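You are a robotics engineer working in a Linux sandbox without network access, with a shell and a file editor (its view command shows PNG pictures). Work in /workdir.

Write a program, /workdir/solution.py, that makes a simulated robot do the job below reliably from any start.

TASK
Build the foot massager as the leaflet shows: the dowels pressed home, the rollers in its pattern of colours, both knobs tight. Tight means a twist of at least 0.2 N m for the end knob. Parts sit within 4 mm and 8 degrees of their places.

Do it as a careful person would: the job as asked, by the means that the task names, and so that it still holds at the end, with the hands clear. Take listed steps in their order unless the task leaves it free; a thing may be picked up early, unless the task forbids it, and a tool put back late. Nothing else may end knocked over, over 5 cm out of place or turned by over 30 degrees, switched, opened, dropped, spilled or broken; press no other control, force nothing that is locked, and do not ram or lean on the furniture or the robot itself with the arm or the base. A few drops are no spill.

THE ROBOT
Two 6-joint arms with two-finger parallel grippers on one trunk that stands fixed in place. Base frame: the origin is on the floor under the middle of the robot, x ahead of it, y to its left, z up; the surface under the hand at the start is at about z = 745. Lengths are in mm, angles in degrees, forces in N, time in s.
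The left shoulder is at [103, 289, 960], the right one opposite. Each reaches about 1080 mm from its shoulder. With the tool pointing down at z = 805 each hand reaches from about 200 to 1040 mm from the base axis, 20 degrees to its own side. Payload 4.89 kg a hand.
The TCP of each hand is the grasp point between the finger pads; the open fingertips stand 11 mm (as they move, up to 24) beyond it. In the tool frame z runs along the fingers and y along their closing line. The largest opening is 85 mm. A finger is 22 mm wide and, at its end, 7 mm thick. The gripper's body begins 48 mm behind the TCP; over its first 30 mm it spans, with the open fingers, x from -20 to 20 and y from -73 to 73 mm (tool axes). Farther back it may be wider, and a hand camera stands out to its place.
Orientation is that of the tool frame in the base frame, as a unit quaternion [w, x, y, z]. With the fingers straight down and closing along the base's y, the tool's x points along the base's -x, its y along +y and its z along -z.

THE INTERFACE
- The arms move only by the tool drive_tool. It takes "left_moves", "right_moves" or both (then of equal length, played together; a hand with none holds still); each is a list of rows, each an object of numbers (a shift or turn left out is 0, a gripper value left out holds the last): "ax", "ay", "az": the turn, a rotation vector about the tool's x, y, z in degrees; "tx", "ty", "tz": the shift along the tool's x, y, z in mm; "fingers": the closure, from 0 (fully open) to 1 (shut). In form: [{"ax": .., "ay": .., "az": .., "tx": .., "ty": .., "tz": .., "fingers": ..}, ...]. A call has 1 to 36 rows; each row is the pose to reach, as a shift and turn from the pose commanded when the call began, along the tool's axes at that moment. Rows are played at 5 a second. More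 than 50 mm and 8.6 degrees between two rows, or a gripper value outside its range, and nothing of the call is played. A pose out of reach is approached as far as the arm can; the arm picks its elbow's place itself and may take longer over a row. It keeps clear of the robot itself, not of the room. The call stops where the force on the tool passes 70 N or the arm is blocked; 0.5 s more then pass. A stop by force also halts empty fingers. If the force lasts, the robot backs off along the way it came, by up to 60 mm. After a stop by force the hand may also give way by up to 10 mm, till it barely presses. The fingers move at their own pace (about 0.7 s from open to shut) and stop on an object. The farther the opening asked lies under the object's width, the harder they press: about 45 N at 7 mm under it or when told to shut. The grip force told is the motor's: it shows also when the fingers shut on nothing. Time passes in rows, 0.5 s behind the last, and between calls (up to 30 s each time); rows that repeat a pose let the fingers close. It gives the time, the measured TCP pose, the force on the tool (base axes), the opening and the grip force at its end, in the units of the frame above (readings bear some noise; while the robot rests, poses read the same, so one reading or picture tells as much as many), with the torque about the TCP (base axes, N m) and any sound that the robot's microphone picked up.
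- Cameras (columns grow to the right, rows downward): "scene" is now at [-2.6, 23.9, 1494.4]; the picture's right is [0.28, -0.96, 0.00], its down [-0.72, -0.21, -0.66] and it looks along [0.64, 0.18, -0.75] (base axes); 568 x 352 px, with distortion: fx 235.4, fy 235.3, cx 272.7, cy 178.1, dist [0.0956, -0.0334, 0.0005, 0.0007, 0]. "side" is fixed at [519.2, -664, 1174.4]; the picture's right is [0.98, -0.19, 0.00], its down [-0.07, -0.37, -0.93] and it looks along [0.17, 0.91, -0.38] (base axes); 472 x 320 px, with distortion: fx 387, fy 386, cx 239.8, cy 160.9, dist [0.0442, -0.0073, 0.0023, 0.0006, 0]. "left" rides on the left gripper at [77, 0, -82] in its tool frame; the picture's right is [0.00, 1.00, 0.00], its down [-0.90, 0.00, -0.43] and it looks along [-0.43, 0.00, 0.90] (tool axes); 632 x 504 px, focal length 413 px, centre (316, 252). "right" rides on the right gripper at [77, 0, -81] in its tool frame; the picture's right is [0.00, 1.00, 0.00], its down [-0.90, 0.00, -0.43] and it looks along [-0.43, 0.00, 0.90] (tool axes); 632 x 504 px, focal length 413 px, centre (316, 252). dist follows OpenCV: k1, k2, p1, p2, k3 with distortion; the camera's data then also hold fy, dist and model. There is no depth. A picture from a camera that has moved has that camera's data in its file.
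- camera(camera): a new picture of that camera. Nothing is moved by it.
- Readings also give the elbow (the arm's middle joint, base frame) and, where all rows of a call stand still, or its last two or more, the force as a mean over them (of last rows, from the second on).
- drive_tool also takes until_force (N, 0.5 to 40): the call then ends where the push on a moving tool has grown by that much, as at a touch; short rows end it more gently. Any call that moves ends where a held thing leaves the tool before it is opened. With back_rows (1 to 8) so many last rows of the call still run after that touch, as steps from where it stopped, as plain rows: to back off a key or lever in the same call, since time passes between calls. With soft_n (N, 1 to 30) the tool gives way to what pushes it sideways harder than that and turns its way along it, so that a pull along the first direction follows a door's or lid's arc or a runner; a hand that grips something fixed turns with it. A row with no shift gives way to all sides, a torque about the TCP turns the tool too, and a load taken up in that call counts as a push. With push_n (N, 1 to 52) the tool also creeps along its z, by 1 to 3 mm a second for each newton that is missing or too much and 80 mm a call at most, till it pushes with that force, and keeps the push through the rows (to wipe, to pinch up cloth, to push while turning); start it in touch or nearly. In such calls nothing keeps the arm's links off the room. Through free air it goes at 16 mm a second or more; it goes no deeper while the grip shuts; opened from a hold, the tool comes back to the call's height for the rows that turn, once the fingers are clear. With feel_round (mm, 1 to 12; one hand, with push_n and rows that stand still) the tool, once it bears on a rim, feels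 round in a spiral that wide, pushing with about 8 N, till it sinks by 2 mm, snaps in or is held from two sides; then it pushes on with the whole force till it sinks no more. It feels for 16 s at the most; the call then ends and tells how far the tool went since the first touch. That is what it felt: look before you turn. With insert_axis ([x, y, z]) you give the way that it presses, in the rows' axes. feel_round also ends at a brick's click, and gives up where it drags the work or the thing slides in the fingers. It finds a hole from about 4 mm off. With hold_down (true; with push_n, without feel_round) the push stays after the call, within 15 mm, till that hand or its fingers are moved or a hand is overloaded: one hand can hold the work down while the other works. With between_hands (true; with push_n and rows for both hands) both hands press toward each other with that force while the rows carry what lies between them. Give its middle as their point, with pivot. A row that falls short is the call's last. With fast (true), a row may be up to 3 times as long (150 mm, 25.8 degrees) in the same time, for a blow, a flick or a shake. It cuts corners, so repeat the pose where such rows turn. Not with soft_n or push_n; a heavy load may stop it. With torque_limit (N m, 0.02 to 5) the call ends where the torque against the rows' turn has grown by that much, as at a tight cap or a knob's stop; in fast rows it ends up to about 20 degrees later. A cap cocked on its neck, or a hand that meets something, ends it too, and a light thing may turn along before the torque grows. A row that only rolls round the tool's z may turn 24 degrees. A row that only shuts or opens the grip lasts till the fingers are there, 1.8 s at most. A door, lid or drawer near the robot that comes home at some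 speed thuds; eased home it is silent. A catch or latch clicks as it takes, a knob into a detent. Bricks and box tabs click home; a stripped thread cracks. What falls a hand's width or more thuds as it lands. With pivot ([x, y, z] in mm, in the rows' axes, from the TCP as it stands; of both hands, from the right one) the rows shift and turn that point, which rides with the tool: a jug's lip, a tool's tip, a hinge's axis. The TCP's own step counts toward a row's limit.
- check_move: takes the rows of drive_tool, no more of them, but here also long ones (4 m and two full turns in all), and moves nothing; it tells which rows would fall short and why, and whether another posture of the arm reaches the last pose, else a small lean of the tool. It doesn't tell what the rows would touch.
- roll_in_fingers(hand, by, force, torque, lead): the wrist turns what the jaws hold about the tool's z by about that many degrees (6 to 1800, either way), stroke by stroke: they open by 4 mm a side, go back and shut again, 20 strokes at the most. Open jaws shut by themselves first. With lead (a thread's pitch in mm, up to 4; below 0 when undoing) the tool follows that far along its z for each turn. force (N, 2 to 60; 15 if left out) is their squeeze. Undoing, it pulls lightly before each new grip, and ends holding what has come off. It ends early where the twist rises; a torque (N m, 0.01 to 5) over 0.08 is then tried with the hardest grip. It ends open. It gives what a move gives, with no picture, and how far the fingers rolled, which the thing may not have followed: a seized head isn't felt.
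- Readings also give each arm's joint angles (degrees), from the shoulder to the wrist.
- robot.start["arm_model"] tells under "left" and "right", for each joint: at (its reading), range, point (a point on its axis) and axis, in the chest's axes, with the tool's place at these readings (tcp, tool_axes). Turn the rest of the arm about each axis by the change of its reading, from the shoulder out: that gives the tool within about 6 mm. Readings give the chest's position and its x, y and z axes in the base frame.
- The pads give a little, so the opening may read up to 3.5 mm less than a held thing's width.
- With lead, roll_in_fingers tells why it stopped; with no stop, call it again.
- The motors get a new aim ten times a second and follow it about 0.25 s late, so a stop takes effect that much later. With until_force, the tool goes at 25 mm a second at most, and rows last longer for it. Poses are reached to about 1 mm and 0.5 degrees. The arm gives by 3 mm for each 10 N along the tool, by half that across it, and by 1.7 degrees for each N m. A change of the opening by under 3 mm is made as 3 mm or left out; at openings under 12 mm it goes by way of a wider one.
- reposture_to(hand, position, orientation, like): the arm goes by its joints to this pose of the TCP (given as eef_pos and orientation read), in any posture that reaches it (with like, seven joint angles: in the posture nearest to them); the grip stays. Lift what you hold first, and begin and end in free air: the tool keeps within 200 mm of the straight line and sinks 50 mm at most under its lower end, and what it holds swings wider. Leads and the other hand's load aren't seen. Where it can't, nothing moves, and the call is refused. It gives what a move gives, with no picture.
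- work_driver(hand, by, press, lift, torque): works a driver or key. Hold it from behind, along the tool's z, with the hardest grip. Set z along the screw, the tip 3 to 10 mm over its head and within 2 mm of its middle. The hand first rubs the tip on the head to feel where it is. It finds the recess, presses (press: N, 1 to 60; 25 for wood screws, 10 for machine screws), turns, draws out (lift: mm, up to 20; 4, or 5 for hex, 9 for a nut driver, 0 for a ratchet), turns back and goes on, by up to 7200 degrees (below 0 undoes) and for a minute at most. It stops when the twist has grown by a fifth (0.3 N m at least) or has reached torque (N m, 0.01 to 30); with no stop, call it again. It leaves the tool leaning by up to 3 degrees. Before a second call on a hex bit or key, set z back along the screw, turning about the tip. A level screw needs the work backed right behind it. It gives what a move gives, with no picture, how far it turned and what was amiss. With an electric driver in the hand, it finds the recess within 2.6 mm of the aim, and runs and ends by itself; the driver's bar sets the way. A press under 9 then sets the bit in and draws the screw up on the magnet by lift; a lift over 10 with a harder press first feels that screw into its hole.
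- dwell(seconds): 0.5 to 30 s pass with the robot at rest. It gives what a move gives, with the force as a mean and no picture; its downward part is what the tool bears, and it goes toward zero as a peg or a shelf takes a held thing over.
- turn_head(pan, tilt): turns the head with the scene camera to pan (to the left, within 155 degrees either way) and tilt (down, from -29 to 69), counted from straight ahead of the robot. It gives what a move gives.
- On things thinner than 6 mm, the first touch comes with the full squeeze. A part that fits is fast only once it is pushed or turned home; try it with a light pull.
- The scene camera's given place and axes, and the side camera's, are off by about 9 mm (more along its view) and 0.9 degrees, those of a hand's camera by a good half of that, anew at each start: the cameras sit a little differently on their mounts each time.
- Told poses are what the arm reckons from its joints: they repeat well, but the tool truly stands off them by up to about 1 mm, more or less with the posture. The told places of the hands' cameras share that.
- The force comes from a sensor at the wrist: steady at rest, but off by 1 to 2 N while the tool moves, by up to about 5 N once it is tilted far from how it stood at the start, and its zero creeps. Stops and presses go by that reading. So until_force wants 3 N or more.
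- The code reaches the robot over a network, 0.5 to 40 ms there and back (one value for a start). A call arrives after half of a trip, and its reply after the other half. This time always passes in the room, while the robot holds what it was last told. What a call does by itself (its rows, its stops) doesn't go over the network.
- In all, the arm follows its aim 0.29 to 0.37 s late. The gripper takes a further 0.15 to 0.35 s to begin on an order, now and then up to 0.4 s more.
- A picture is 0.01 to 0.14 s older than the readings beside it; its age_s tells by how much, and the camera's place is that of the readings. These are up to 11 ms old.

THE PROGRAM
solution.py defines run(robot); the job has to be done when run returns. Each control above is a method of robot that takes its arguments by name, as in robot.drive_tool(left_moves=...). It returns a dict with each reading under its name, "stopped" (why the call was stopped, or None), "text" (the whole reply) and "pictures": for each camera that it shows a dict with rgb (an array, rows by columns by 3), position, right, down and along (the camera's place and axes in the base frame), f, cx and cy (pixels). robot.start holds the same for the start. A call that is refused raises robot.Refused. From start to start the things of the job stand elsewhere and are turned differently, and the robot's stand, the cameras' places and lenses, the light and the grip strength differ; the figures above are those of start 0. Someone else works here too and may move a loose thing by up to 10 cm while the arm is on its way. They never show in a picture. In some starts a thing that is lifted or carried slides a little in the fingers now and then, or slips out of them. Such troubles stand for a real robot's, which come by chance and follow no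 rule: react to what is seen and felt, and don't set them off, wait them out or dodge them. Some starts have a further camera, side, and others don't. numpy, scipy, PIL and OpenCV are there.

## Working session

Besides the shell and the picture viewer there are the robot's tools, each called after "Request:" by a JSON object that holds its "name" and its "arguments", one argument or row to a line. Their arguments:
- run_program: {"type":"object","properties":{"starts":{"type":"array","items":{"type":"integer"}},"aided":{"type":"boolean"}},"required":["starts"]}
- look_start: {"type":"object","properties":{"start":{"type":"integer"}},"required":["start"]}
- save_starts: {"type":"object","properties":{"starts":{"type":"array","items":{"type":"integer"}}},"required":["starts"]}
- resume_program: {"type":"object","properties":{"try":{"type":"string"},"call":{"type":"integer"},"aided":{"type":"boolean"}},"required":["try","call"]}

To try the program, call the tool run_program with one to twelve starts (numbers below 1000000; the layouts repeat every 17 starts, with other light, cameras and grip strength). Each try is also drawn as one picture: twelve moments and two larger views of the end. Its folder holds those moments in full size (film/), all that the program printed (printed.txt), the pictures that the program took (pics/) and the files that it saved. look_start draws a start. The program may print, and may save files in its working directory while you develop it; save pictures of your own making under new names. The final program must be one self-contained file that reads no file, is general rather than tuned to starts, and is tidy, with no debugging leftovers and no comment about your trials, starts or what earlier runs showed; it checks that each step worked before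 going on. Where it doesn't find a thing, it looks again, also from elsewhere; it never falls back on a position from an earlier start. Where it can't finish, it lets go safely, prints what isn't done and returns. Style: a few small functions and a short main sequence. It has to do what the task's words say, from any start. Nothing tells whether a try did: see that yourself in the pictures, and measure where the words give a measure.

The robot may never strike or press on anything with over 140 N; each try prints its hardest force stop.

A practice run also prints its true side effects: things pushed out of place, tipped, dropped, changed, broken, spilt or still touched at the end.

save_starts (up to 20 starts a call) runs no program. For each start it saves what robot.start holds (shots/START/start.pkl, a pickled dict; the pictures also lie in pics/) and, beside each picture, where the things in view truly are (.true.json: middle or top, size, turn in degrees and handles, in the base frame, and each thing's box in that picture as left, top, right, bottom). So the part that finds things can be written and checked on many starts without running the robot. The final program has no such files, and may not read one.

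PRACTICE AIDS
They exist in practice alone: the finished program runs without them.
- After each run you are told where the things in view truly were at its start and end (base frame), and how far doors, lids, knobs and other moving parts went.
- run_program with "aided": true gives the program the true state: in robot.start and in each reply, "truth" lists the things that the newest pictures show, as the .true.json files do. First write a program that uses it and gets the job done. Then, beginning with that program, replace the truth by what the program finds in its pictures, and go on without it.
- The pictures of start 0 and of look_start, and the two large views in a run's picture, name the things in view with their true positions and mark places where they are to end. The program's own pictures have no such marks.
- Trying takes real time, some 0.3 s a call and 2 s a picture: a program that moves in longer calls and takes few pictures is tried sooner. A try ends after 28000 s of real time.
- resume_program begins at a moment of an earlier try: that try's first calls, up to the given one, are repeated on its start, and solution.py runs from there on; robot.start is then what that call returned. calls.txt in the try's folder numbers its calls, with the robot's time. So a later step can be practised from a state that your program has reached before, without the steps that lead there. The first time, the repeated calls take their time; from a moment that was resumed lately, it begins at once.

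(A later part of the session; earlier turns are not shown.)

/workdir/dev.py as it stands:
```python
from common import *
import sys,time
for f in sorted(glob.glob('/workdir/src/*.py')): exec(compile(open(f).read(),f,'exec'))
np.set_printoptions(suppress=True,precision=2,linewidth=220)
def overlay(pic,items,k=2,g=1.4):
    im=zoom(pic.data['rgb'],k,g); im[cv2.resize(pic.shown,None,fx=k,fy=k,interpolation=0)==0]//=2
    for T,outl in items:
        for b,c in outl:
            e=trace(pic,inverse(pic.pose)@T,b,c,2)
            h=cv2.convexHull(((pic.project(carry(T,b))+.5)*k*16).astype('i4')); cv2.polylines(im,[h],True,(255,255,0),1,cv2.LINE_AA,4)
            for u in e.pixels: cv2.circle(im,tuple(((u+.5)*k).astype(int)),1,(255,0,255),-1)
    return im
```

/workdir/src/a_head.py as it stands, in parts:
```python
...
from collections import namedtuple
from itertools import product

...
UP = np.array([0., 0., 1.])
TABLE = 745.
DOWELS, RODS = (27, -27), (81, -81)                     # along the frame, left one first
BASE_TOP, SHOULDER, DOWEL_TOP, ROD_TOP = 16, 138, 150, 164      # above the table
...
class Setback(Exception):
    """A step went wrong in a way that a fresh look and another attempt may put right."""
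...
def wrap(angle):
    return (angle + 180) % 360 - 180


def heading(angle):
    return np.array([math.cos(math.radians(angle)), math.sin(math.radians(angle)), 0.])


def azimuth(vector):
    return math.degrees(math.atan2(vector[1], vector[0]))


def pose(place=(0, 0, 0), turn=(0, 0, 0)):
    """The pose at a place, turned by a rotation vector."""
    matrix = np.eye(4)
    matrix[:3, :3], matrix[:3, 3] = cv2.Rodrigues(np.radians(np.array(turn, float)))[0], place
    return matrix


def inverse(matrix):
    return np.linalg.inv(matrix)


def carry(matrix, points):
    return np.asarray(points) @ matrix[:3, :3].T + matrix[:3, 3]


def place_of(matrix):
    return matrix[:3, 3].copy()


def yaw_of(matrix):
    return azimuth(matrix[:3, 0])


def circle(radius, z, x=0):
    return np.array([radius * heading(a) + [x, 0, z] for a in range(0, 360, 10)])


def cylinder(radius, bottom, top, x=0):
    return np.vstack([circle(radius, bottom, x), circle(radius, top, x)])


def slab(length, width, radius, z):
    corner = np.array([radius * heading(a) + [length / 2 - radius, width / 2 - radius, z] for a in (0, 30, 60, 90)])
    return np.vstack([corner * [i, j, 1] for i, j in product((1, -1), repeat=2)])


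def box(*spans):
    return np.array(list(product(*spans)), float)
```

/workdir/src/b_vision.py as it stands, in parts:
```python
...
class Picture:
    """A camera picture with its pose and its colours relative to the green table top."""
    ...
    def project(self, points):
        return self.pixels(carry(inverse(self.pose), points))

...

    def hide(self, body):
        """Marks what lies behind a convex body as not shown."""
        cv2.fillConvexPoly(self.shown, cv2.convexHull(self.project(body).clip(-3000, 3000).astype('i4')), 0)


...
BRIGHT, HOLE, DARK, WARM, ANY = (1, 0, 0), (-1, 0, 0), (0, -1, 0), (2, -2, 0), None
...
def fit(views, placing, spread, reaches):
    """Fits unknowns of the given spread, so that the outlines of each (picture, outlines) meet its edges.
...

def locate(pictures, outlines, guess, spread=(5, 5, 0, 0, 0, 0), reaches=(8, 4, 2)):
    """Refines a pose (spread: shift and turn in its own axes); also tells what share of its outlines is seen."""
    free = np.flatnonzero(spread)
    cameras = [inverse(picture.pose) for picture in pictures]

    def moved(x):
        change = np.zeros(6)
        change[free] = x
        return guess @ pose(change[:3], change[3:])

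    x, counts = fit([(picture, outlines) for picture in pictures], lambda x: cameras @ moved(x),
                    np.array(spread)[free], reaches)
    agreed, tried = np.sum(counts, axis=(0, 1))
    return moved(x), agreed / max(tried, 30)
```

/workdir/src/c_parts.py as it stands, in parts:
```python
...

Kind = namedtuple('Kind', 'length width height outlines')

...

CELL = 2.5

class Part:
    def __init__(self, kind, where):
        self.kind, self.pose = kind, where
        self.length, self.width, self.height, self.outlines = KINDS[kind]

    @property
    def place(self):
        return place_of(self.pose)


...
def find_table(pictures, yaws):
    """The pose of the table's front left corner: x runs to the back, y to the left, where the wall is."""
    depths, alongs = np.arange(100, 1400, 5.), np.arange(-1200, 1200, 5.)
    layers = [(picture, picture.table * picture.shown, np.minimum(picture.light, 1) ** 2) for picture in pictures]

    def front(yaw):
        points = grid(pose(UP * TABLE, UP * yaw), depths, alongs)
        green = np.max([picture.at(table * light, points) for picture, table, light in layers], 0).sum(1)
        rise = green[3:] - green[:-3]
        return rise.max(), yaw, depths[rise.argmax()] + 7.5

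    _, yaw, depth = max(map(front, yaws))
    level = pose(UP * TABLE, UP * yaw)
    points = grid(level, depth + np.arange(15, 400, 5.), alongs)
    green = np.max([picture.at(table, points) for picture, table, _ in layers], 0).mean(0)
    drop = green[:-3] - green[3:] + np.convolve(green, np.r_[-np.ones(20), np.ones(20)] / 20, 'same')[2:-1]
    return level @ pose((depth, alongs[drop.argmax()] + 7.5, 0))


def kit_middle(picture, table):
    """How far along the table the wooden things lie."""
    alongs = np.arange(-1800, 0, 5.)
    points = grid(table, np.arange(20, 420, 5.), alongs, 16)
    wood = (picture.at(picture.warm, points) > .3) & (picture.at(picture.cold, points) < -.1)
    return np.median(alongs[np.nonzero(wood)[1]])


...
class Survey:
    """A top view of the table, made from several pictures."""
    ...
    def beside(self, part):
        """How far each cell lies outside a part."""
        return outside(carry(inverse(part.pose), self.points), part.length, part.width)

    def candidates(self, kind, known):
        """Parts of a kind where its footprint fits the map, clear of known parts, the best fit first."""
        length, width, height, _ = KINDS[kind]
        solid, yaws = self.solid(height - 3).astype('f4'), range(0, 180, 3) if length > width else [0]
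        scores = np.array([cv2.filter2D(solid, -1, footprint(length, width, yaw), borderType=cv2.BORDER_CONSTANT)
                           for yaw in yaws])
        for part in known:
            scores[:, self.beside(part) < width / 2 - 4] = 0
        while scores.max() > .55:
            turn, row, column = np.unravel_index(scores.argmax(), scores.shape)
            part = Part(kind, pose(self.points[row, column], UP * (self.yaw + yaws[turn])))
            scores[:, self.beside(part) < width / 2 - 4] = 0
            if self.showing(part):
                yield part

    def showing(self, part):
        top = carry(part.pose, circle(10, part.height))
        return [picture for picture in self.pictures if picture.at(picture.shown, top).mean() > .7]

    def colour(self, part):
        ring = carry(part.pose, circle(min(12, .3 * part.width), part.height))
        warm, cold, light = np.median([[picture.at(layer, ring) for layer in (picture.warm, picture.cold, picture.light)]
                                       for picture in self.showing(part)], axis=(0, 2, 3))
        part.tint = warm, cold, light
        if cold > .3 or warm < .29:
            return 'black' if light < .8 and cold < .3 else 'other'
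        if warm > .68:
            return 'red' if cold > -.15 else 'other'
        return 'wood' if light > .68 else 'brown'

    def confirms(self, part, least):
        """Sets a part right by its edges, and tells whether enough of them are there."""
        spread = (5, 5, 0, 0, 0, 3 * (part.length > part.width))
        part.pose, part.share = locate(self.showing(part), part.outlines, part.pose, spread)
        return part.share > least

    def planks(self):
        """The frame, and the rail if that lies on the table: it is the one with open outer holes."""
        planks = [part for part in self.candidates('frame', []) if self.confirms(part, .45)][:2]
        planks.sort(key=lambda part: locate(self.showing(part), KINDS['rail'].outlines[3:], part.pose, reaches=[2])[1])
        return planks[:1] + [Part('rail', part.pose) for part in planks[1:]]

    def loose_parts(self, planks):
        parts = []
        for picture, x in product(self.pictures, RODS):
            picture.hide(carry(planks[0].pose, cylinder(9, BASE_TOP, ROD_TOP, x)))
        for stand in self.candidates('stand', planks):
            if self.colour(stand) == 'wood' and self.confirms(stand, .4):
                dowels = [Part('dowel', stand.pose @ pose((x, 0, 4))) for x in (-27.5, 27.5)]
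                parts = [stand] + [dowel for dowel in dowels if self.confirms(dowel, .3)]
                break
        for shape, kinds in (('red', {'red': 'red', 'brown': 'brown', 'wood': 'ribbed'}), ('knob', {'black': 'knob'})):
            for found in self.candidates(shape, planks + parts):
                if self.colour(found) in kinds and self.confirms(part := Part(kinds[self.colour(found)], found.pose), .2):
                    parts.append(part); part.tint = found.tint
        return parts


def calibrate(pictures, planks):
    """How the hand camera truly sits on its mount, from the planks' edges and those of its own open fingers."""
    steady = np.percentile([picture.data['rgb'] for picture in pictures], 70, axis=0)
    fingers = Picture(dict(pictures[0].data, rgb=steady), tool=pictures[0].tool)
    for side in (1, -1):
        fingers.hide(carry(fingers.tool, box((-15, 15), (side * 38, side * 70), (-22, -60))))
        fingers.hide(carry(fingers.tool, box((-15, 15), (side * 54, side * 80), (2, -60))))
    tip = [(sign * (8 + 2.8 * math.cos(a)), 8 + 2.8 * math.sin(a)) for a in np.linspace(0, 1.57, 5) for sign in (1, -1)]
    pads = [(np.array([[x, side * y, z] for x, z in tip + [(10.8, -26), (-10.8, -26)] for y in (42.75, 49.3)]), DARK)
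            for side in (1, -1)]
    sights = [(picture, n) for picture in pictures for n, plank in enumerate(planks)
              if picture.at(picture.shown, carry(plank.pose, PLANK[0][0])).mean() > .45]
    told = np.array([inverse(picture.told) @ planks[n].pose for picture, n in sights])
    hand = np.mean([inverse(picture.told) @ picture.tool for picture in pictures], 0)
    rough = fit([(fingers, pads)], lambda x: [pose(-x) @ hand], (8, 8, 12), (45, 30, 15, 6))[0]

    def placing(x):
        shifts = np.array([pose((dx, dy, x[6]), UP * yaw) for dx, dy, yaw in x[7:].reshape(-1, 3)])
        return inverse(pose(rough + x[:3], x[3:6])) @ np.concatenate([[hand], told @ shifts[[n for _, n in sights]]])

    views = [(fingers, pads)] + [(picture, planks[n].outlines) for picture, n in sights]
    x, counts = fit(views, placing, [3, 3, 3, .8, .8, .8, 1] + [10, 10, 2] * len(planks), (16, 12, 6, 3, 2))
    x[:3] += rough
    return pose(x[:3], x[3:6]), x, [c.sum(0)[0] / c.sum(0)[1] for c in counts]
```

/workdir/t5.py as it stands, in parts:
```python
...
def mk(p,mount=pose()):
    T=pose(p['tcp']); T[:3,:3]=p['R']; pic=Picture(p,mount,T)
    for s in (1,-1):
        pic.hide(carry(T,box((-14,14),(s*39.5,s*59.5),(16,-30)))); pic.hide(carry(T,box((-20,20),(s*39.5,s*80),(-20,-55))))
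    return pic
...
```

View /workdir/v/a.png

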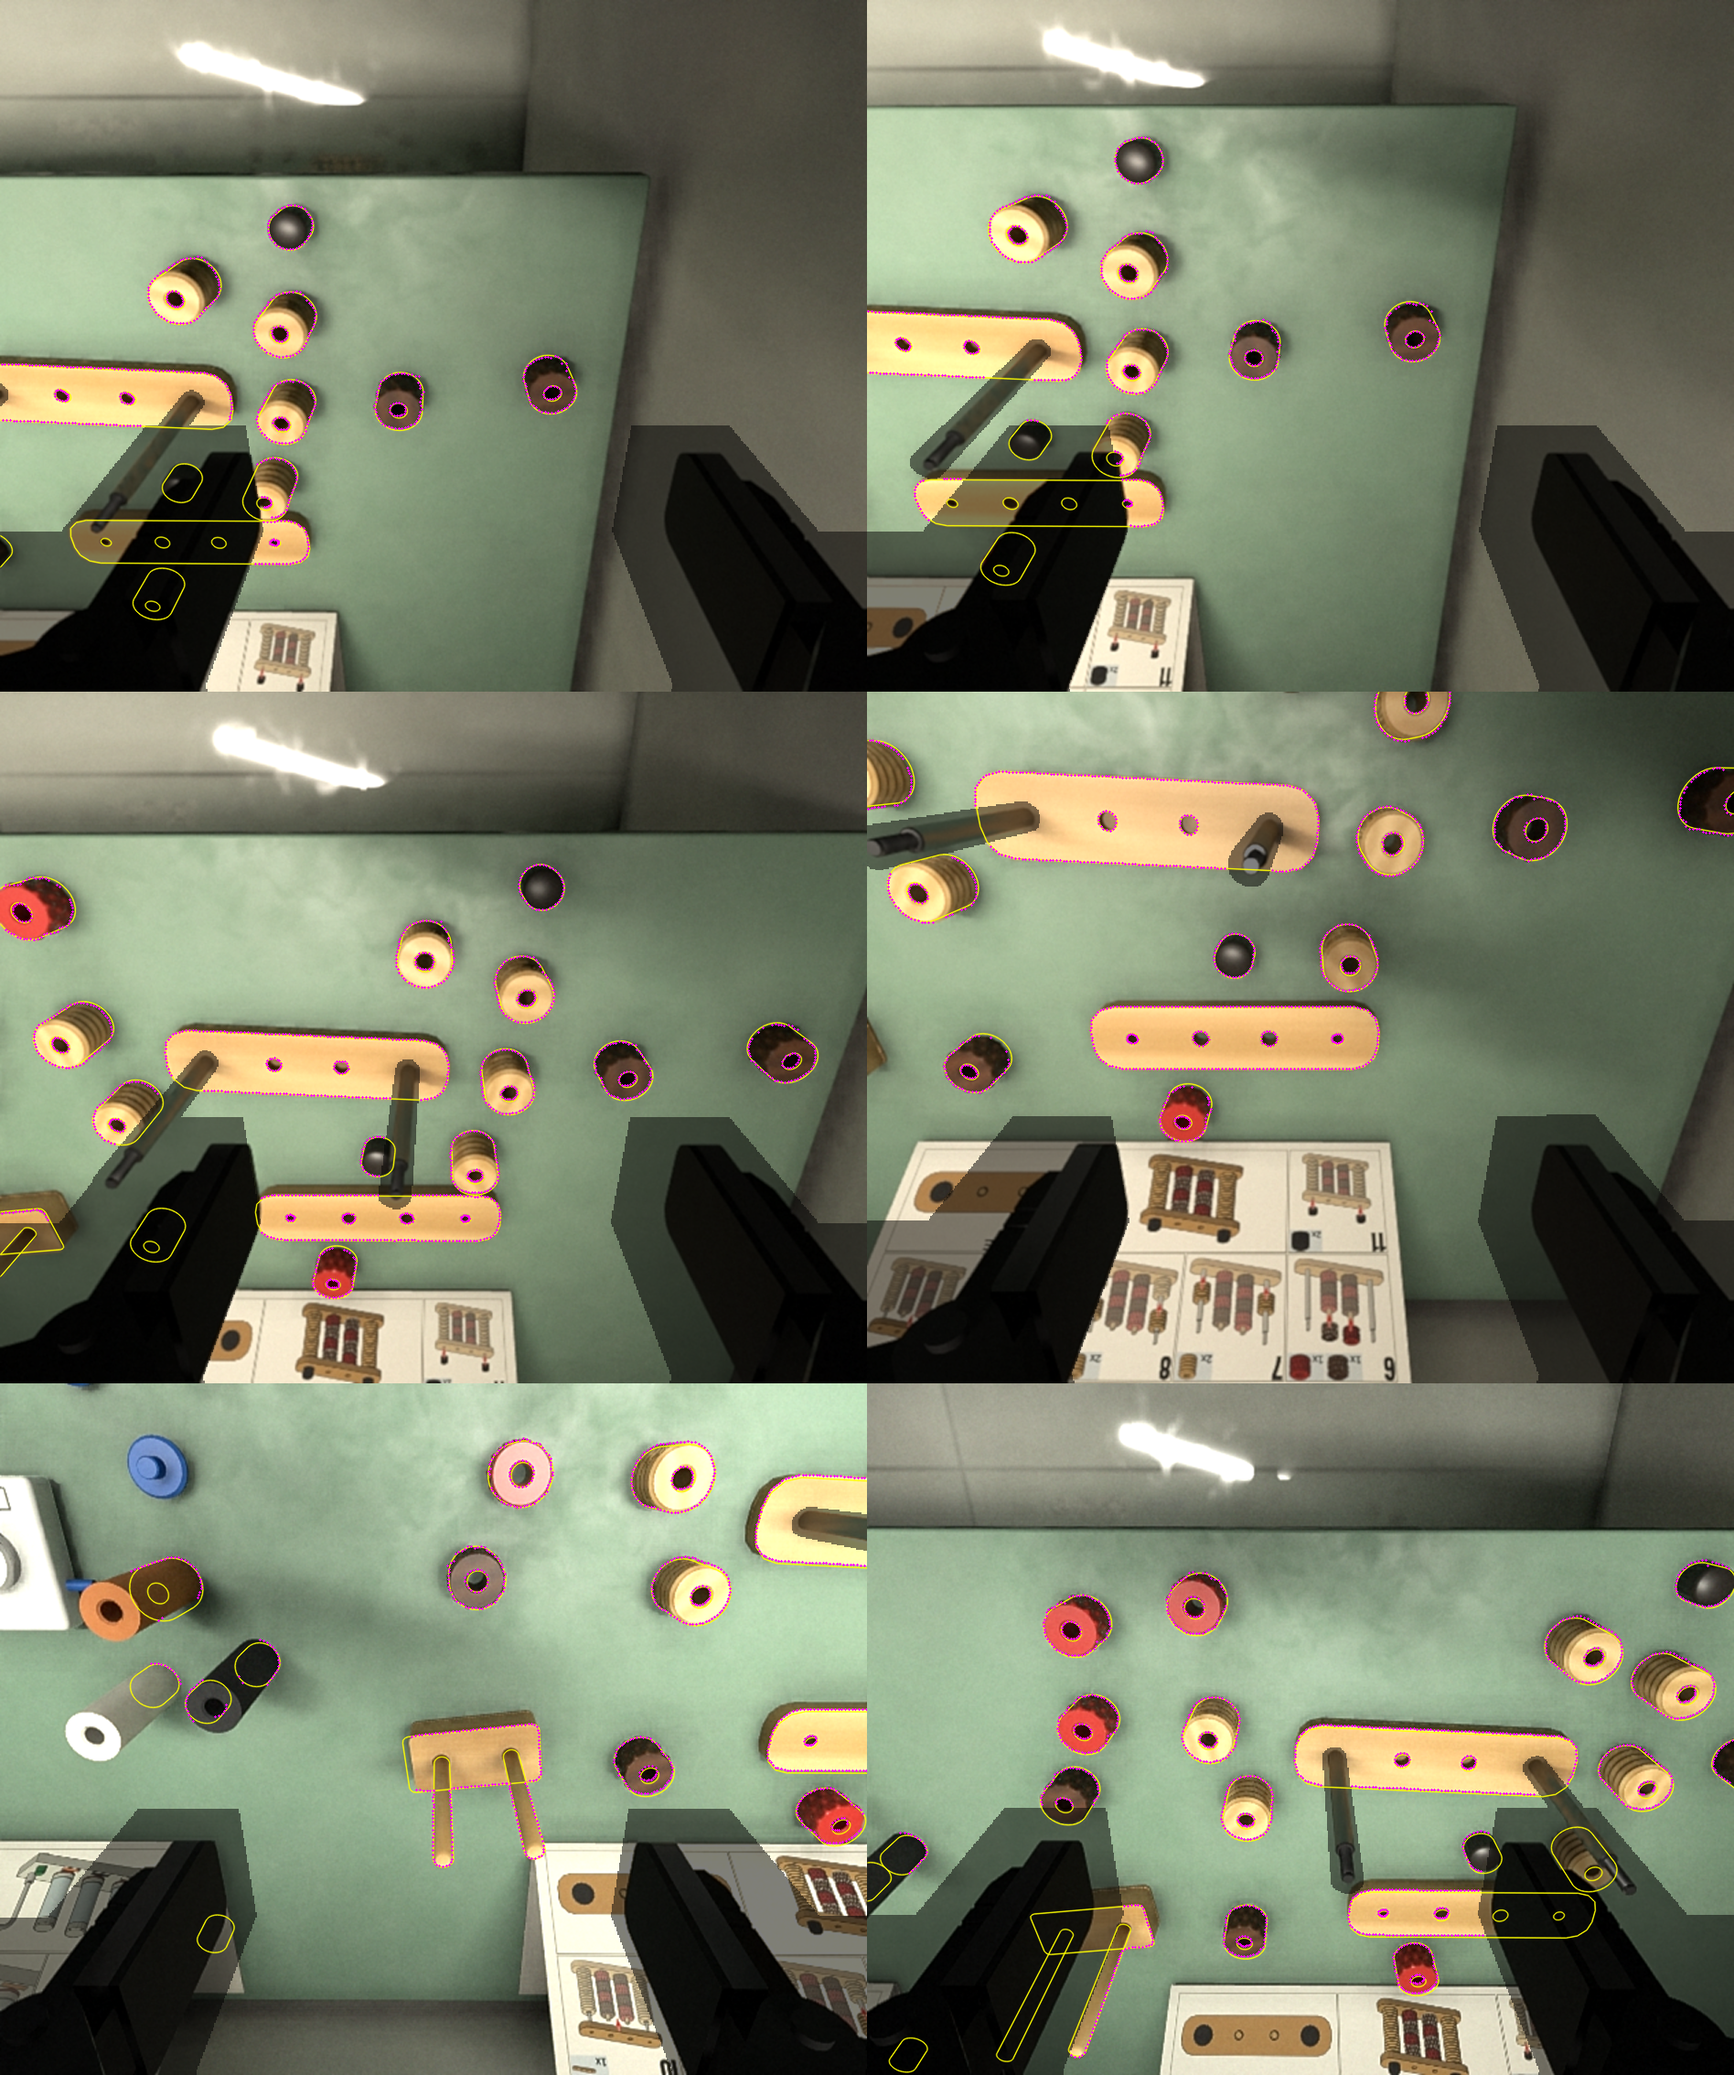

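```bash
cd /workdir
python3 - <<'E'
s=open('src/c_parts.py').read()
a=s.index('Kind = namedtuple'); b=s.index('CELL = 2.5')
s=s[:a]+'''# A part is held where its axis, at grip_height, crosses the pads so far behind the fingertips.
Kind = namedtuple('Kind', 'length width height grip_height pad outlines')


def roller(height):
    return Kind(39, 39, height, height - 10, 10, [(cylinder(19, 0, height), WARM), (circle(7, height), HOLE)])


def plank(*holes):
    return Kind(226, 54, 16, 13, 10, [(slab(226, 54, 20, 16), BRIGHT)]
                + [(circle(radius, 16, x), HOLE) for radius, places in holes for x in places])


KINDS = {
    'frame': plank((6.2, DOWELS)), 'rail': plank((6.8, DOWELS), (4.8, RODS)),
    'stand': Kind(100, 50, 27, 0, 0, [(slab(100, 50, 5, 27), BRIGHT)]),
    'dowel': Kind(12, 12, 143, 127, 16, [(cylinder(6, 25, 143), WARM)]),
    'knob': Kind(28, 28, 22, 15, 10, [(cylinder(14, 0, 20), DARK)]),
    'ribbed': roller(40), 'red': roller(30), 'brown': roller(30),
}
'''+s[b:]
s=s.replace('''        self.length, self.width, self.height, self.outlines = KINDS[kind]

    @property
    def place(self):
        return place_of(self.pose)
''','''        self.length, self.width, self.height, self.grip_height, self.pad, self.outlines = KINDS[kind]

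    @property
    def place(self):
        return place_of(self.pose)

    def body(self, margin):
        if self.length == self.width:
            return cylinder(self.width / 2 + margin, -margin, self.height + margin)
        return np.vstack([slab(self.length + 2 * margin, self.width + 2 * margin, 10, z) for z in (0, self.height)])

    def posts(self):
        """The part as upright cylinders: x, y, radius, top."""
        half = (self.length - self.width) / 2
        return [[*carry(self.pose, (x, 0, 0))[:2], self.width / 2 + (half > 0) * 3, self.place[2] + self.height]
                for x in np.linspace(-half, half, 1 + int(half / 10))]

    def confirmed(self, pictures, reaches=(8, 4, 2)):
        """Sets the pose right by the part's edges in pictures, if enough of them are there."""
        spread = (5, 5, 0, 0, 0, 3 * (self.length > self.width))
        found, self.share = locate([(picture, self.outlines) for picture in pictures], self.pose, spread, reaches)
        if self.share > .52:
            self.pose = found
        return self.share > .52
''')
s=s.replace("length, width, height, _ = KINDS[kind]","length, width, height = KINDS[kind][:3]")
a=s.index("        part.tint = warm"); b=s.index("def calibrate(")
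s=s[:a]+'''        if warm > .68:
            return 'red' if cold > -.2 else 'other'
        if light > .68 and warm > .2 and cold < -.05:
            return 'wood'
        return 'other' if cold > .3 or light > .9 else 'brown' if warm > .29 else 'black'

    def planks(self):
        """The frame, then the rail if that lies on the table: it is the one with open outer holes."""
        def outer_holes(part):
            views = [(picture, KINDS['rail'].outlines[3:]) for picture in self.showing(part)]
            return locate(views, part.pose, (.5, .5, 0, 0, 0, 0), [2])[1]

        planks = list(islice(self.candidates('frame', [], .68), 2))
        for part in planks:
            part.confirmed(self.showing(part))
        planks.sort(key=outer_holes)
        return planks[:1] + [Part('rail', part.pose) for part in planks[1:]]

    def loose_parts(self, planks):
        parts = []
        for stand in self.candidates('stand', planks):
            if self.colour(stand) == 'wood' and stand.confirmed(self.showing(stand)):
                dowels = [Part('dowel', stand.pose @ pose((x, 0, 4))) for x in (-27, 27)]
                parts = [stand] + [dowel for dowel in dowels if dowel.confirmed(self.showing(stand))]
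                break
        for shape, kinds in (('red', {'red': 'red', 'brown': 'brown', 'wood': 'ribbed'}), ('knob', {'black': 'knob'})):
            for found in self.candidates(shape, planks + parts):
                kind = kinds.get(self.colour(found))
                if kind and (part := Part(kind, found.pose)).confirmed(self.showing(part)):
                    parts.append(part)
        return parts

    def strangers(self, parts):
        """Whatever else stands on the table, as upright cylinders. Broad things are leaflets, which lean back."""
        solid = self.solid(13) & np.all([self.beside(part) > 16 for part in parts], 0)
        solid = cv2.morphologyEx(solid.astype('u1'), cv2.MORPH_OPEN, np.ones((5, 5)))
        broad = cv2.morphologyEx(solid | ~self.seen, cv2.MORPH_OPEN, np.ones((30, 30)))
        slope = np.minimum(15 + 1.8 * CELL * cv2.distanceTransform(broad, cv2.DIST_L2, 3), 280)
        tops = TABLE + np.where(broad, slope, np.where(self.solid(45), 125, 40))
        posts = np.dstack([self.points[..., :2], np.full(tops.shape, 5.), tops])
        return posts[::4, ::4][solid[::4, ::4] > 0]


'''+s[b:]
s=s.replace("def candidates(self, kind, known):","def candidates(self, kind, known, least=.55):").replace("while scores.max() > .55","while scores.max() > least").replace("PLANK[0][0]","plank.outlines[0][0]")
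s=s.replace('''    x[:3] += rough
    return pose(x[:3], x[3:6]), x, [c.sum(0)[0] / c.sum(0)[1] for c in counts]''','''    agreed, tried = np.sum([count.sum(0) for count in counts], 0)
    if len(sights) < 2 or agreed < .6 * tried:
        raise Setback('a hand camera could not be calibrated')
    return pose(rough + x[:3], x[3:6])''')
s=s.replace('''    told = np.array([inverse(picture.told) @ planks[n].pose for picture, n in sights])''','''    told = np.reshape([inverse(picture.told) @ planks[n].pose for picture, n in sights], (-1, 4, 4))''')
open('src/c_parts.py','w').write(s)
s=open('src/b_vision.py').read()
s=s.replace('''def locate(pictures, outlines, guess, spread=(5, 5, 0, 0, 0, 0), reaches=(8, 4, 2)):''','def locate(views, guess, spread, reaches=(8, 4, 2)):').replace("for picture in pictures]\n\n    def moved","for picture, _ in views]\n\n    def moved")
s=s.replace('''fit([(picture, outlines) for picture in pictures], lambda x: cameras @ moved(x),
                    np.array(spread)[free], reaches)
    agreed, tried = np.sum(counts, axis=(0, 1))''','''fit(views, lambda x: cameras @ moved(x), np.array(spread)[free], reaches)
    agreed, tried = np.vstack(counts).sum(0)''')
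s=s.replace('''    def hide(self, body):
        """Marks what lies behind a convex body as not shown."""
        cv2.fillConvexPoly(self.shown, cv2.convexHull(self.project(body).clip(-3000, 3000).astype('i4')), 0)
''','''    def without(self, bodies):
        """The same picture, with what lies in line with some convex bodies marked as not shown."""
        masked = copy(self)
        masked.shown = self.shown.copy()
        for body in bodies:
            cv2.fillConvexPoly(masked.shown, cv2.convexHull(self.project(body).clip(-9000, 9000).astype('i4')), 0)
        return masked
''')
open('src/b_vision.py','w').write(s)
s=open('src/c_parts.py').read()
a=s.index("    fingers = Picture(dict("); b=s.index("    tip = [(sign")
s=s[:a]+'''    knuckles = [carry(pictures[0].tool, box((-15, 15), (side * inner, side * 80), (front, -60)))
                for side in (1, -1) for inner, front in ((38, -22), (54, 2))]
    fingers = Picture(dict(pictures[0].data, rgb=steady)).without(knuckles)
'''+s[b:]
open('src/c_parts.py','w').write(s)
s=open('src/a_head.py').read()
s=s.replace("from itertools import product","from copy import copy\nfrom itertools import islice, product")
open('src/a_head.py','w').write(s)
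E
cat > src/d_arm.py <<'E'
# ---------------------------------------------------------------- the arms

def tool_pose(place, yaw, tilt):
    """Fingers down, the camera behind them as seen along yaw; a tilt below 0 points them ahead."""
    return pose(place, UP * yaw) @ pose(turn=(0, 180 + tilt, 0))


def yaw_and_tilt(tool):
    yaw = azimuth(tool[:3, 1]) - 90
    return yaw, -math.degrees(math.asin(np.clip(tool[:3, 2] @ heading(yaw), -1, 1)))


def raised(matrix, by):
    return pose(UP * by) @ matrix


def fingertip(gap):
    """How far the fingertips stand beyond the TCP."""
    return np.interp(gap, (12, 40, 68, 85), (24, 22.5, 17, 11))


def grip_on(part, tilt):
    """The pose of an upright part in a tool that holds it with that tilt."""
    angle = math.radians(tilt)
    height = max(part.grip_height, 2.5 + part.pad * math.cos(angle) + 11 * abs(math.sin(angle)))
    return inverse(tool_pose(UP * height, 0, tilt) @ pose(UP * (part.pad - fingertip(part.width))))


def viewpoint(point, yaw, tilt, height):
    """The tool pose at a height from which the camera sees a point well clear of the fingers."""
    tool = tool_pose(UP * height, yaw, tilt)
    camera, ray = carry(tool, (77, 0, -82)), tool[:3, :3] @ (-.233, 0, .972)
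    return pose(point - camera - ray * (point[2] - camera[2]) / ray[2]) @ tool


def hand_spheres(gap):
    """The gripper, its camera and the wrist as spheres in the tool frame: x, y, z, radius."""
    tip, half = fingertip(gap), gap / 2
    finger = [(half + 4.5, tip - 5, 5), (half + 7, tip - 16, 7), (half + 7, tip - 28, 7),
              (half + 13, tip - 38, 10), (half + 21, tip - 49, 12)]
    return np.array([(x * (12 - radius / 2), side * y, z, radius) for y, z, radius in finger
                     for x in (-.65, .65) for side in (1, -1)]
                    + [(0, y, -68, 21) for y in (-42, -21, 0, 21, 42)] + [(0, y, -88, 21) for y in (-50, 50)]
                    + [(-40, y, z, 18) for y in (-15, 15) for z in (-98, -112)] + [(55, 0, -110, 18), (81, 0, -100, 26)]
                    + [(0, 0, -108, 32), (0, 0, -135, 40), (0, 0, -180, 45), (0, 0, -242, 62)])


class Arm:
    def __init__(self, robot, side):
        self.robot, self.side, self.sign = robot, side, 1 if side == 'left' else -1
        self.base = np.add(robot.start['arm_model'][side]['point'][0], robot.start['chest position'])
        self.mount = pose()
        self.held = self.grip = None
        self.read(robot.start)

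    def read(self, reply):
        self.tool = pose(reply[self.side + '_eef_pos'])
        self.tool[:3, :3] = Rotation.from_quat(np.roll(reply[self.side + '_orientation'], -1)).as_matrix()
        self.gap, self.roll = reply[self.side + '_finger_gap'], reply[self.side + '_joint angles'][-1]
        self.force, self.moment = np.array(reply[self.side + '_force']), np.array(reply[self.side + '_moment'])
        self.stopped, self.heard = reply.get('stopped'), str(reply.get('heard'))

    def posture(self, tools):
        """For tool poses: the end of the forearm, its distance from the shoulder, and the wrist's roll."""
        along, wrist = tools[..., :3, 2], tools[..., :3, 3] - 242 * tools[..., :3, 2] - self.base
        swing = np.arctan2(wrist[..., 1], wrist[..., 0]) + self.sign * np.arcsin(
            134 / np.maximum(np.hypot(wrist[..., 0], wrist[..., 1]), 134))
        across = np.stack([-np.sin(swing), np.cos(swing), 0 * swing], -1)
        link = np.cross(along, across)
        link /= np.linalg.norm(link, axis=-1, keepdims=True)
        forearm = wrist - 100 * link + self.sign * 134 * across
        roll = np.degrees(np.arctan2((link * tools[..., :3, 1]).sum(-1), -(link * tools[..., :3, 0]).sum(-1)))
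        return self.base + forearm, np.linalg.norm(forearm, axis=-1), roll

    def path(self, goal, step):
        """Poses on the straight way to a goal, turning the way that the wrist allows."""
        start, end = place_of(self.tool), place_of(goal)
        (yaw, tilt), (end_yaw, end_tilt) = yaw_and_tilt(self.tool), yaw_and_tilt(goal)
        forearm, _, roll = self.posture(np.array([self.tool, goal]))
        turn = roll[1] - roll[0] + wrap(azimuth(forearm[1] - self.base) - azimuth(forearm[0] - self.base))
        turn += wrap(end_yaw - yaw - turn)
        rows = math.ceil(max(np.linalg.norm(end - start) / step, math.hypot(turn, end_tilt - tilt) / 7.5, 1))
        poses = [tool_pose(start + (end - start) * t, yaw + turn * t, tilt + (end_tilt - tilt) * t)
                 for t in np.arange(1, rows) / rows]
        for tool in poses:
            while self.posture(tool)[1] > 808:
                tool[:3, 3] -= heading(azimuth(place_of(tool) - self.base))
        return poses + [goal]

    def drive(self, rows, **options):
        self.read(self.robot.drive_tool(**{self.side + '_moves': rows}, **options))

    def move(self, goal, gap=None, step=40, **options):
        """Goes straight to a pose. With until_force, it tells whether it touched something on the way."""
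        poses = self.path(goal, step)
        for first in range(0, len(poses), 35):
            changes = inverse(self.tool) @ poses[first:first + 35]
            rows = [dict(zip(('tx', 'ty', 'tz', 'ax', 'ay', 'az'), map(float, np.r_[
                change[:3, 3], Rotation.from_matrix(change[:3, :3]).as_rotvec(degrees=True)]))) for change in changes]
            if gap is not None:
                rows[0]['fingers'] = 1 - gap / 85
            self.drive(rows + rows[-1:], **options)
            self.check_hold()
            if self.stopped and 'until_force' in options:
                return True
            if self.stopped or np.linalg.norm(place_of(self.tool) - place_of(poses[:first + 35][-1])) > 8:
                raise Setback(f'the {self.side} arm did not get where it should: {self.stopped}')
        return False

    def rise(self, height):
        if self.tool[2, 3] < height - 3:
            self.move(raised(self.tool, height - self.tool[2, 3]))

    def safe_height(self):
        """The TCP height at which the hand and its load pass over everything on the table."""
        return TABLE + (335 if self.held and self.held.kind == 'dowel' else 240)

    def travel(self, goal, gap=None):
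        """Goes up, across and down to a pose."""
        self.rise(self.safe_height())
        self.move(raised(goal, max(0, self.safe_height() - goal[2, 3])), gap)
        if goal[2, 3] < self.safe_height():
            self.move(goal)

    def open(self, gap):
        self.held = None
        self.drive([{'fingers': 1 - gap / 85}] * 2)

    def shut(self):
        self.drive([{'fingers': 1.}] * 2)

    def check_hold(self):
        if self.held and self.gap < self.held.width - 6:
            kind, self.held = self.held.kind, None
            raise Setback(f'a {kind} part slipped out of the fingers')

    def load(self):
        """The pose of the held part."""
        return self.tool @ self.grip

    def bring(self, goal, **options):
        """Moves the held part to a pose."""
        return self.move(goal @ inverse(self.grip), **options)

    def look(self):
        data = self.robot.camera(camera=self.side)['pictures'][self.side]
        tip, half, margin = fingertip(self.gap), self.gap / 2, 1.5 if self.mount[:3, 3].any() else 8
        fingers = [box((-11 - margin, 11 + margin), (side * (half - margin), side * (half + width + margin)),
                       (tip - back + margin, tip - 60))
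                   for side in (1, -1) for width, back in ((8, 0), (14, 6), (34, 33), (45, 55))]
        return Picture(data, self.mount, self.tool).without(carry(self.tool, body) for body in fingers)


E
cat > src/e_bench.py <<'E'
# ---------------------------------------------------------------- the workplace

Choice = namedtuple('Choice', 'cost tool')
TILTS = (0, -7, 7, -14, 14, -21, 21, -28, 28, -35)


class Bench:
    """The table, the loose parts on it, and the massager as far as it is built."""

    def __init__(self, robot):
        self.robot = robot
        self.arms = [Arm(robot, 'left'), Arm(robot, 'right')]
        self.working = self.frame = self.strangers = None
        self.parts, self.fitted, self.surveys = [], [], 0
        scene = Picture(robot.start['pictures']['scene'])
        self.table = find_table([scene], np.arange(-80, 80, 2)) @ pose((0, -25, 0))
        self.middle = kit_middle(scene, self.table)

    # What is where.

    def on_frame(self, part):
        """A fitted part, whose pose is kept relative to the frame, where it now is."""
        return Part(part.kind, self.frame.pose @ part.pose)

    def posts(self, ignoring=None):
        things = [part for part in self.parts if part is not ignoring] + [self.on_frame(part) for part in self.fitted]
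        posts = [post for part in things + [self.frame] for post in part.posts()]
        rods = [[*carry(self.frame.pose, (x, 0, 0))[:2], 6, TABLE + ROD_TOP] for x in RODS]
        return np.vstack([posts, rods, self.strangers])

    def frame_bodies(self):
        """What stands on the frame and hides things behind it."""
        return ([carry(self.frame.pose, cylinder(9, BASE_TOP, ROD_TOP, x)) for x in RODS]
                + [carry(self.frame.pose @ part.pose, part.body(2)) for part in self.fitted])

    def costs(self, arm, tools, gap, posts=np.zeros((0, 4))):
        """How awkward each tool pose is when come at from above; infinite out of reach or in collision."""
        tools = np.array(tools)
        forearm, stretch, roll = arm.posture(tools)
        spheres = hand_spheres(gap)
        centres = np.concatenate([spheres[:, :3] @ tools[:, :3, :3].swapaxes(1, 2) + tools[:, None, :3, 3],
                                  forearm[:, None]], 1)
        radii = np.r_[spheres[:, 3], 70]
        wall = -carry(inverse(self.table), centres)[..., 1] - radii
        posts = posts[np.linalg.norm(posts[:, :2] - tools[:, :2, 3].mean(0), axis=1) < 220]
        aside = np.linalg.norm(centres[:, :, None, :2] - posts[:, :2], axis=-1) - posts[:, 2]
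        apart = np.hypot(np.maximum(aside, 0), np.maximum(centres[..., 2:] - posts[:, 3], 0)) - radii[:, None]
        room = np.minimum(wall.min(1), apart.min((1, 2), initial=99))
        possible = (room > 1) & (stretch < 806) & (stretch > 260) & (abs(roll) < 165)
        cost = 2 * np.maximum(12 - room, 0) + .3 * np.maximum(stretch - 770, 0) + .02 * abs(roll)
        return np.where(possible, cost, np.inf)

    def best_pose(self, arm, part, tilt, where, view_height, posts):
        """The best way to hold a part at a pose with that tilt, turned as its shape allows."""
        yaws = yaw_of(where) + np.arange(0, 360, 180 if part.length > part.width else 15)
        tools = np.array([pose(place_of(where), UP * yaw) for yaw in yaws]) @ inverse(grip_on(part, tilt))
        above = [raised(tool, view_height - tool[2, 3]) for tool in tools]
        cost = self.costs(arm, tools, part.width + 14, posts) + self.costs(arm, above, part.width + 14)
        return Choice(cost.min() + abs(tilt) / 2, tools[cost.argmin()])

    # Looking.

    def use(self, arm):
        """Gets the other arm out of the way."""
        for idle in self.arms:
            if idle is not arm and self.working in (idle, None):
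                self.park(idle)
        self.working = arm
        return arm

    def park(self, arm):
        yaws = yaw_of(self.table) + arm.sign * np.arange(30, -61, -10)
        tools = [tool_pose(arm.base + 340 * heading(yaw) + 140 * UP, yaw, 0) for yaw in yaws]
        arm.travel(tools[np.argmin(self.costs(arm, tools, 85) + np.arange(len(tools)))])

    def view(self, arm, point, yaw):
        """A picture of a point from high above, as near to looking along yaw as the arm can."""
        ways = list(product(range(-60, 61, 15), range(0, -36, -7), (0, 60, 120)))
        tools = [viewpoint(point - short * heading(yaw + turn), yaw + turn, tilt, TABLE + 335) for turn, tilt, short in ways]
        cost = self.costs(arm, tools, 85) + abs(np.array(ways)) @ (.4, 1, .5)
        if np.isfinite(cost.min()):
            self.use(arm).travel(tools[cost.argmin()], 85)
            return arm.look()

    def sweep(self):
        """Each arm's pictures of its half of the kit; they are taken from elsewhere each time."""
        turn, shift = ((0, 0), (25, 40), (-25, -40), (45, -20), (-45, 20))[self.surveys % 5]
        self.surveys += 1
        views = {}
        for arm in self.arms:
            spots = [(depth, min(self.middle + arm.sign * along + shift, -130), 0)
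                     for depth, alongs in ((110, (390, 190, -10)), (330, (-10, 190, 390))) for along in alongs]
            taken = [self.view(arm, spot, yaw_of(self.table) + turn) for spot in carry(self.table, spots)]
            views[arm] = [picture for picture in taken if picture]
        return views

    def survey(self):
        """Finds the frame and all loose parts anew; the first time also the cameras' mounts and the table's edges."""
        views = self.sweep()
        pictures = sum(views.values(), [])
        if self.strangers is None:
            planks = list(islice(Survey(pictures, self.table, self.middle).candidates('frame', [], .6), 2))
            for arm in self.arms:
                arm.mount = calibrate(views[arm], planks)
                for picture in views[arm]:
                    picture.pose = picture.told @ arm.mount
            self.table = find_table(pictures, yaw_of(self.table) + np.arange(-2, 2.1, .5))
        planks = Survey(pictures, self.table, self.middle).planks()
        if len(planks) < 2 - any(part.kind == 'rail' for part in self.fitted):
            raise Setback('the frame and the rail were not both found')
        self.frame = planks[0]
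        if math.cos(math.radians(yaw_of(self.frame.pose) - yaw_of(self.table) - 90)) < 0:
            self.frame.pose = self.frame.pose @ pose(turn=UP * 180)
        self.map = Survey([picture.without(self.frame_bodies()[:2]) for picture in pictures], self.table, self.middle)
        self.parts = planks[1:] + self.map.loose_parts(planks)
        self.strangers = self.map.strangers([self.frame] + self.parts)


E
cat > mk.sh <<'E'
#!/bin/sh
# mk.sh [extra files]: builds solution.py
cd /workdir && cat src/*.py "$@" > solution.py && python3 -c "import ast;ast.parse(open('/workdir/solution.py').read())" && wc -l solution.py
E
chmod +x mk.sh
cat > devlog.py <<'E'


# ---- dev logging
import pickle, time, traceback
LOG = open('log.txt', 'w')
def say(*a): print(*a, file=LOG, flush=True)
np.set_printoptions(suppress=True, precision=2, linewidth=250)
class Recorder:
    def __init__(s, robot):
        s.r, s.start, s.Refused, s.calls, s.truth, s.t = robot, robot.start, robot.Refused, [], None, 0
    def __getattr__(s, name):
        def call(**kw):
            o = getattr(s.r, name)(**kw); rec = dict(o); s.t = o.get('t', s.t)
            if o.get('truth'): s.truth = o['truth']
            if o.get('pictures'):
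                rec['pictures'] = {k: dict(p, rgb=cv2.imencode('.png', p['rgb'], [cv2.IMWRITE_PNG_COMPRESSION, 1])[1]) for k, p in o['pictures'].items()}
            s.calls.append((name, kw, rec))
            if o.get('heard') or (o.get('stopped') and 'as much as was asked' not in o['stopped']): say('   !', len(s.calls), round(s.t), name, o.get('heard'), (o.get('stopped') or '')[:120])
            return o
        return call
real_run = run
def run(robot):
    global REC
    REC = Recorder(robot)
    try: real_run(REC)
    except Exception: say(traceback.format_exc()); print('CRASH')
    finally: pickle.dump((robot.start, REC.calls), open('calls.pkl', 'wb'))
E
cat > exp6.py <<'E'
def run(robot):
    b=Bench(robot); b.survey()
    from collections import Counter
    say(dict(Counter(p.kind for p in b.parts)), b.frame.place, yaw_of(b.frame.pose), place_of(b.table), min(p.share for p in b.parts if p.kind!='rail'))
    for a in b.arms: b.park(a)
E
./mk.sh exp6.py devlog.py
python3 - <<'E'
exec(open('/workdir/dev.py').read())
class R: pass
r=R(); r.start=start(0); a=Arm(r,'left'); print(a.posture(a.tool),a.roll); a=Arm(r,'right'); print(a.posture(a.tool),a.roll)
a=Arm(r,'left'); print(a.posture(tool_pose((678.3,246.6,939.5),90,0)), 'want 93.6', yaw_and_tilt(tool_pose((0,0,0),40,-20)))
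print(viewpoint(np.array([700,0,745.]),0,0,1080)[:3,3],viewpoint(np.array([700,0,895.]),0,-28,985)[:3,3], place_of(inverse(grip_on(Part('red',pose()),-20))))
E
```

```text
715 solution.py
(array([ 363.88,  518.54, 1300.81]), np.float64(467.03586565444067), np.float64(17.95591977612845)) -18.0
(array([ 523.58, -208.33, 1255.6 ]), np.float64(589.0272067132529), np.float64(24.53633505804663)) 24.5
(array([ 586.99,  386.66, 1181.5 ]), np.float64(572.5297644759465), np.float64(-93.63107353144203)) want 93.6 (40.0, -20.000000000000007)
[ 677.04    0.   1080.  ] [694.86   0.   985.  ] [-4.29  0.   31.8 ]
```

```bash
cd /workdir && sed -i 's/turn = roll\[1\] - roll\[0\] + wrap/turn = roll[0] - roll[1] + wrap/; s/self.gap, self.roll = reply\[self.side + ._finger_gap.\], reply\[self.side + ._joint angles.\]\[-1\]/self.gap = reply[self.side + '"'_finger_gap'"']/' src/d_arm.py && grep -n "self.gap = \|turn = roll" src/d_arm.py && ./mk.sh exp6.py devlog.py
```

```text
59:        self.gap = reply[self.side + '_finger_gap']
80:        turn = roll[0] - roll[1] + wrap(azimuth(forearm[1] - self.base) - azimuth(forearm[0] - self.base))
715 solution.py
```

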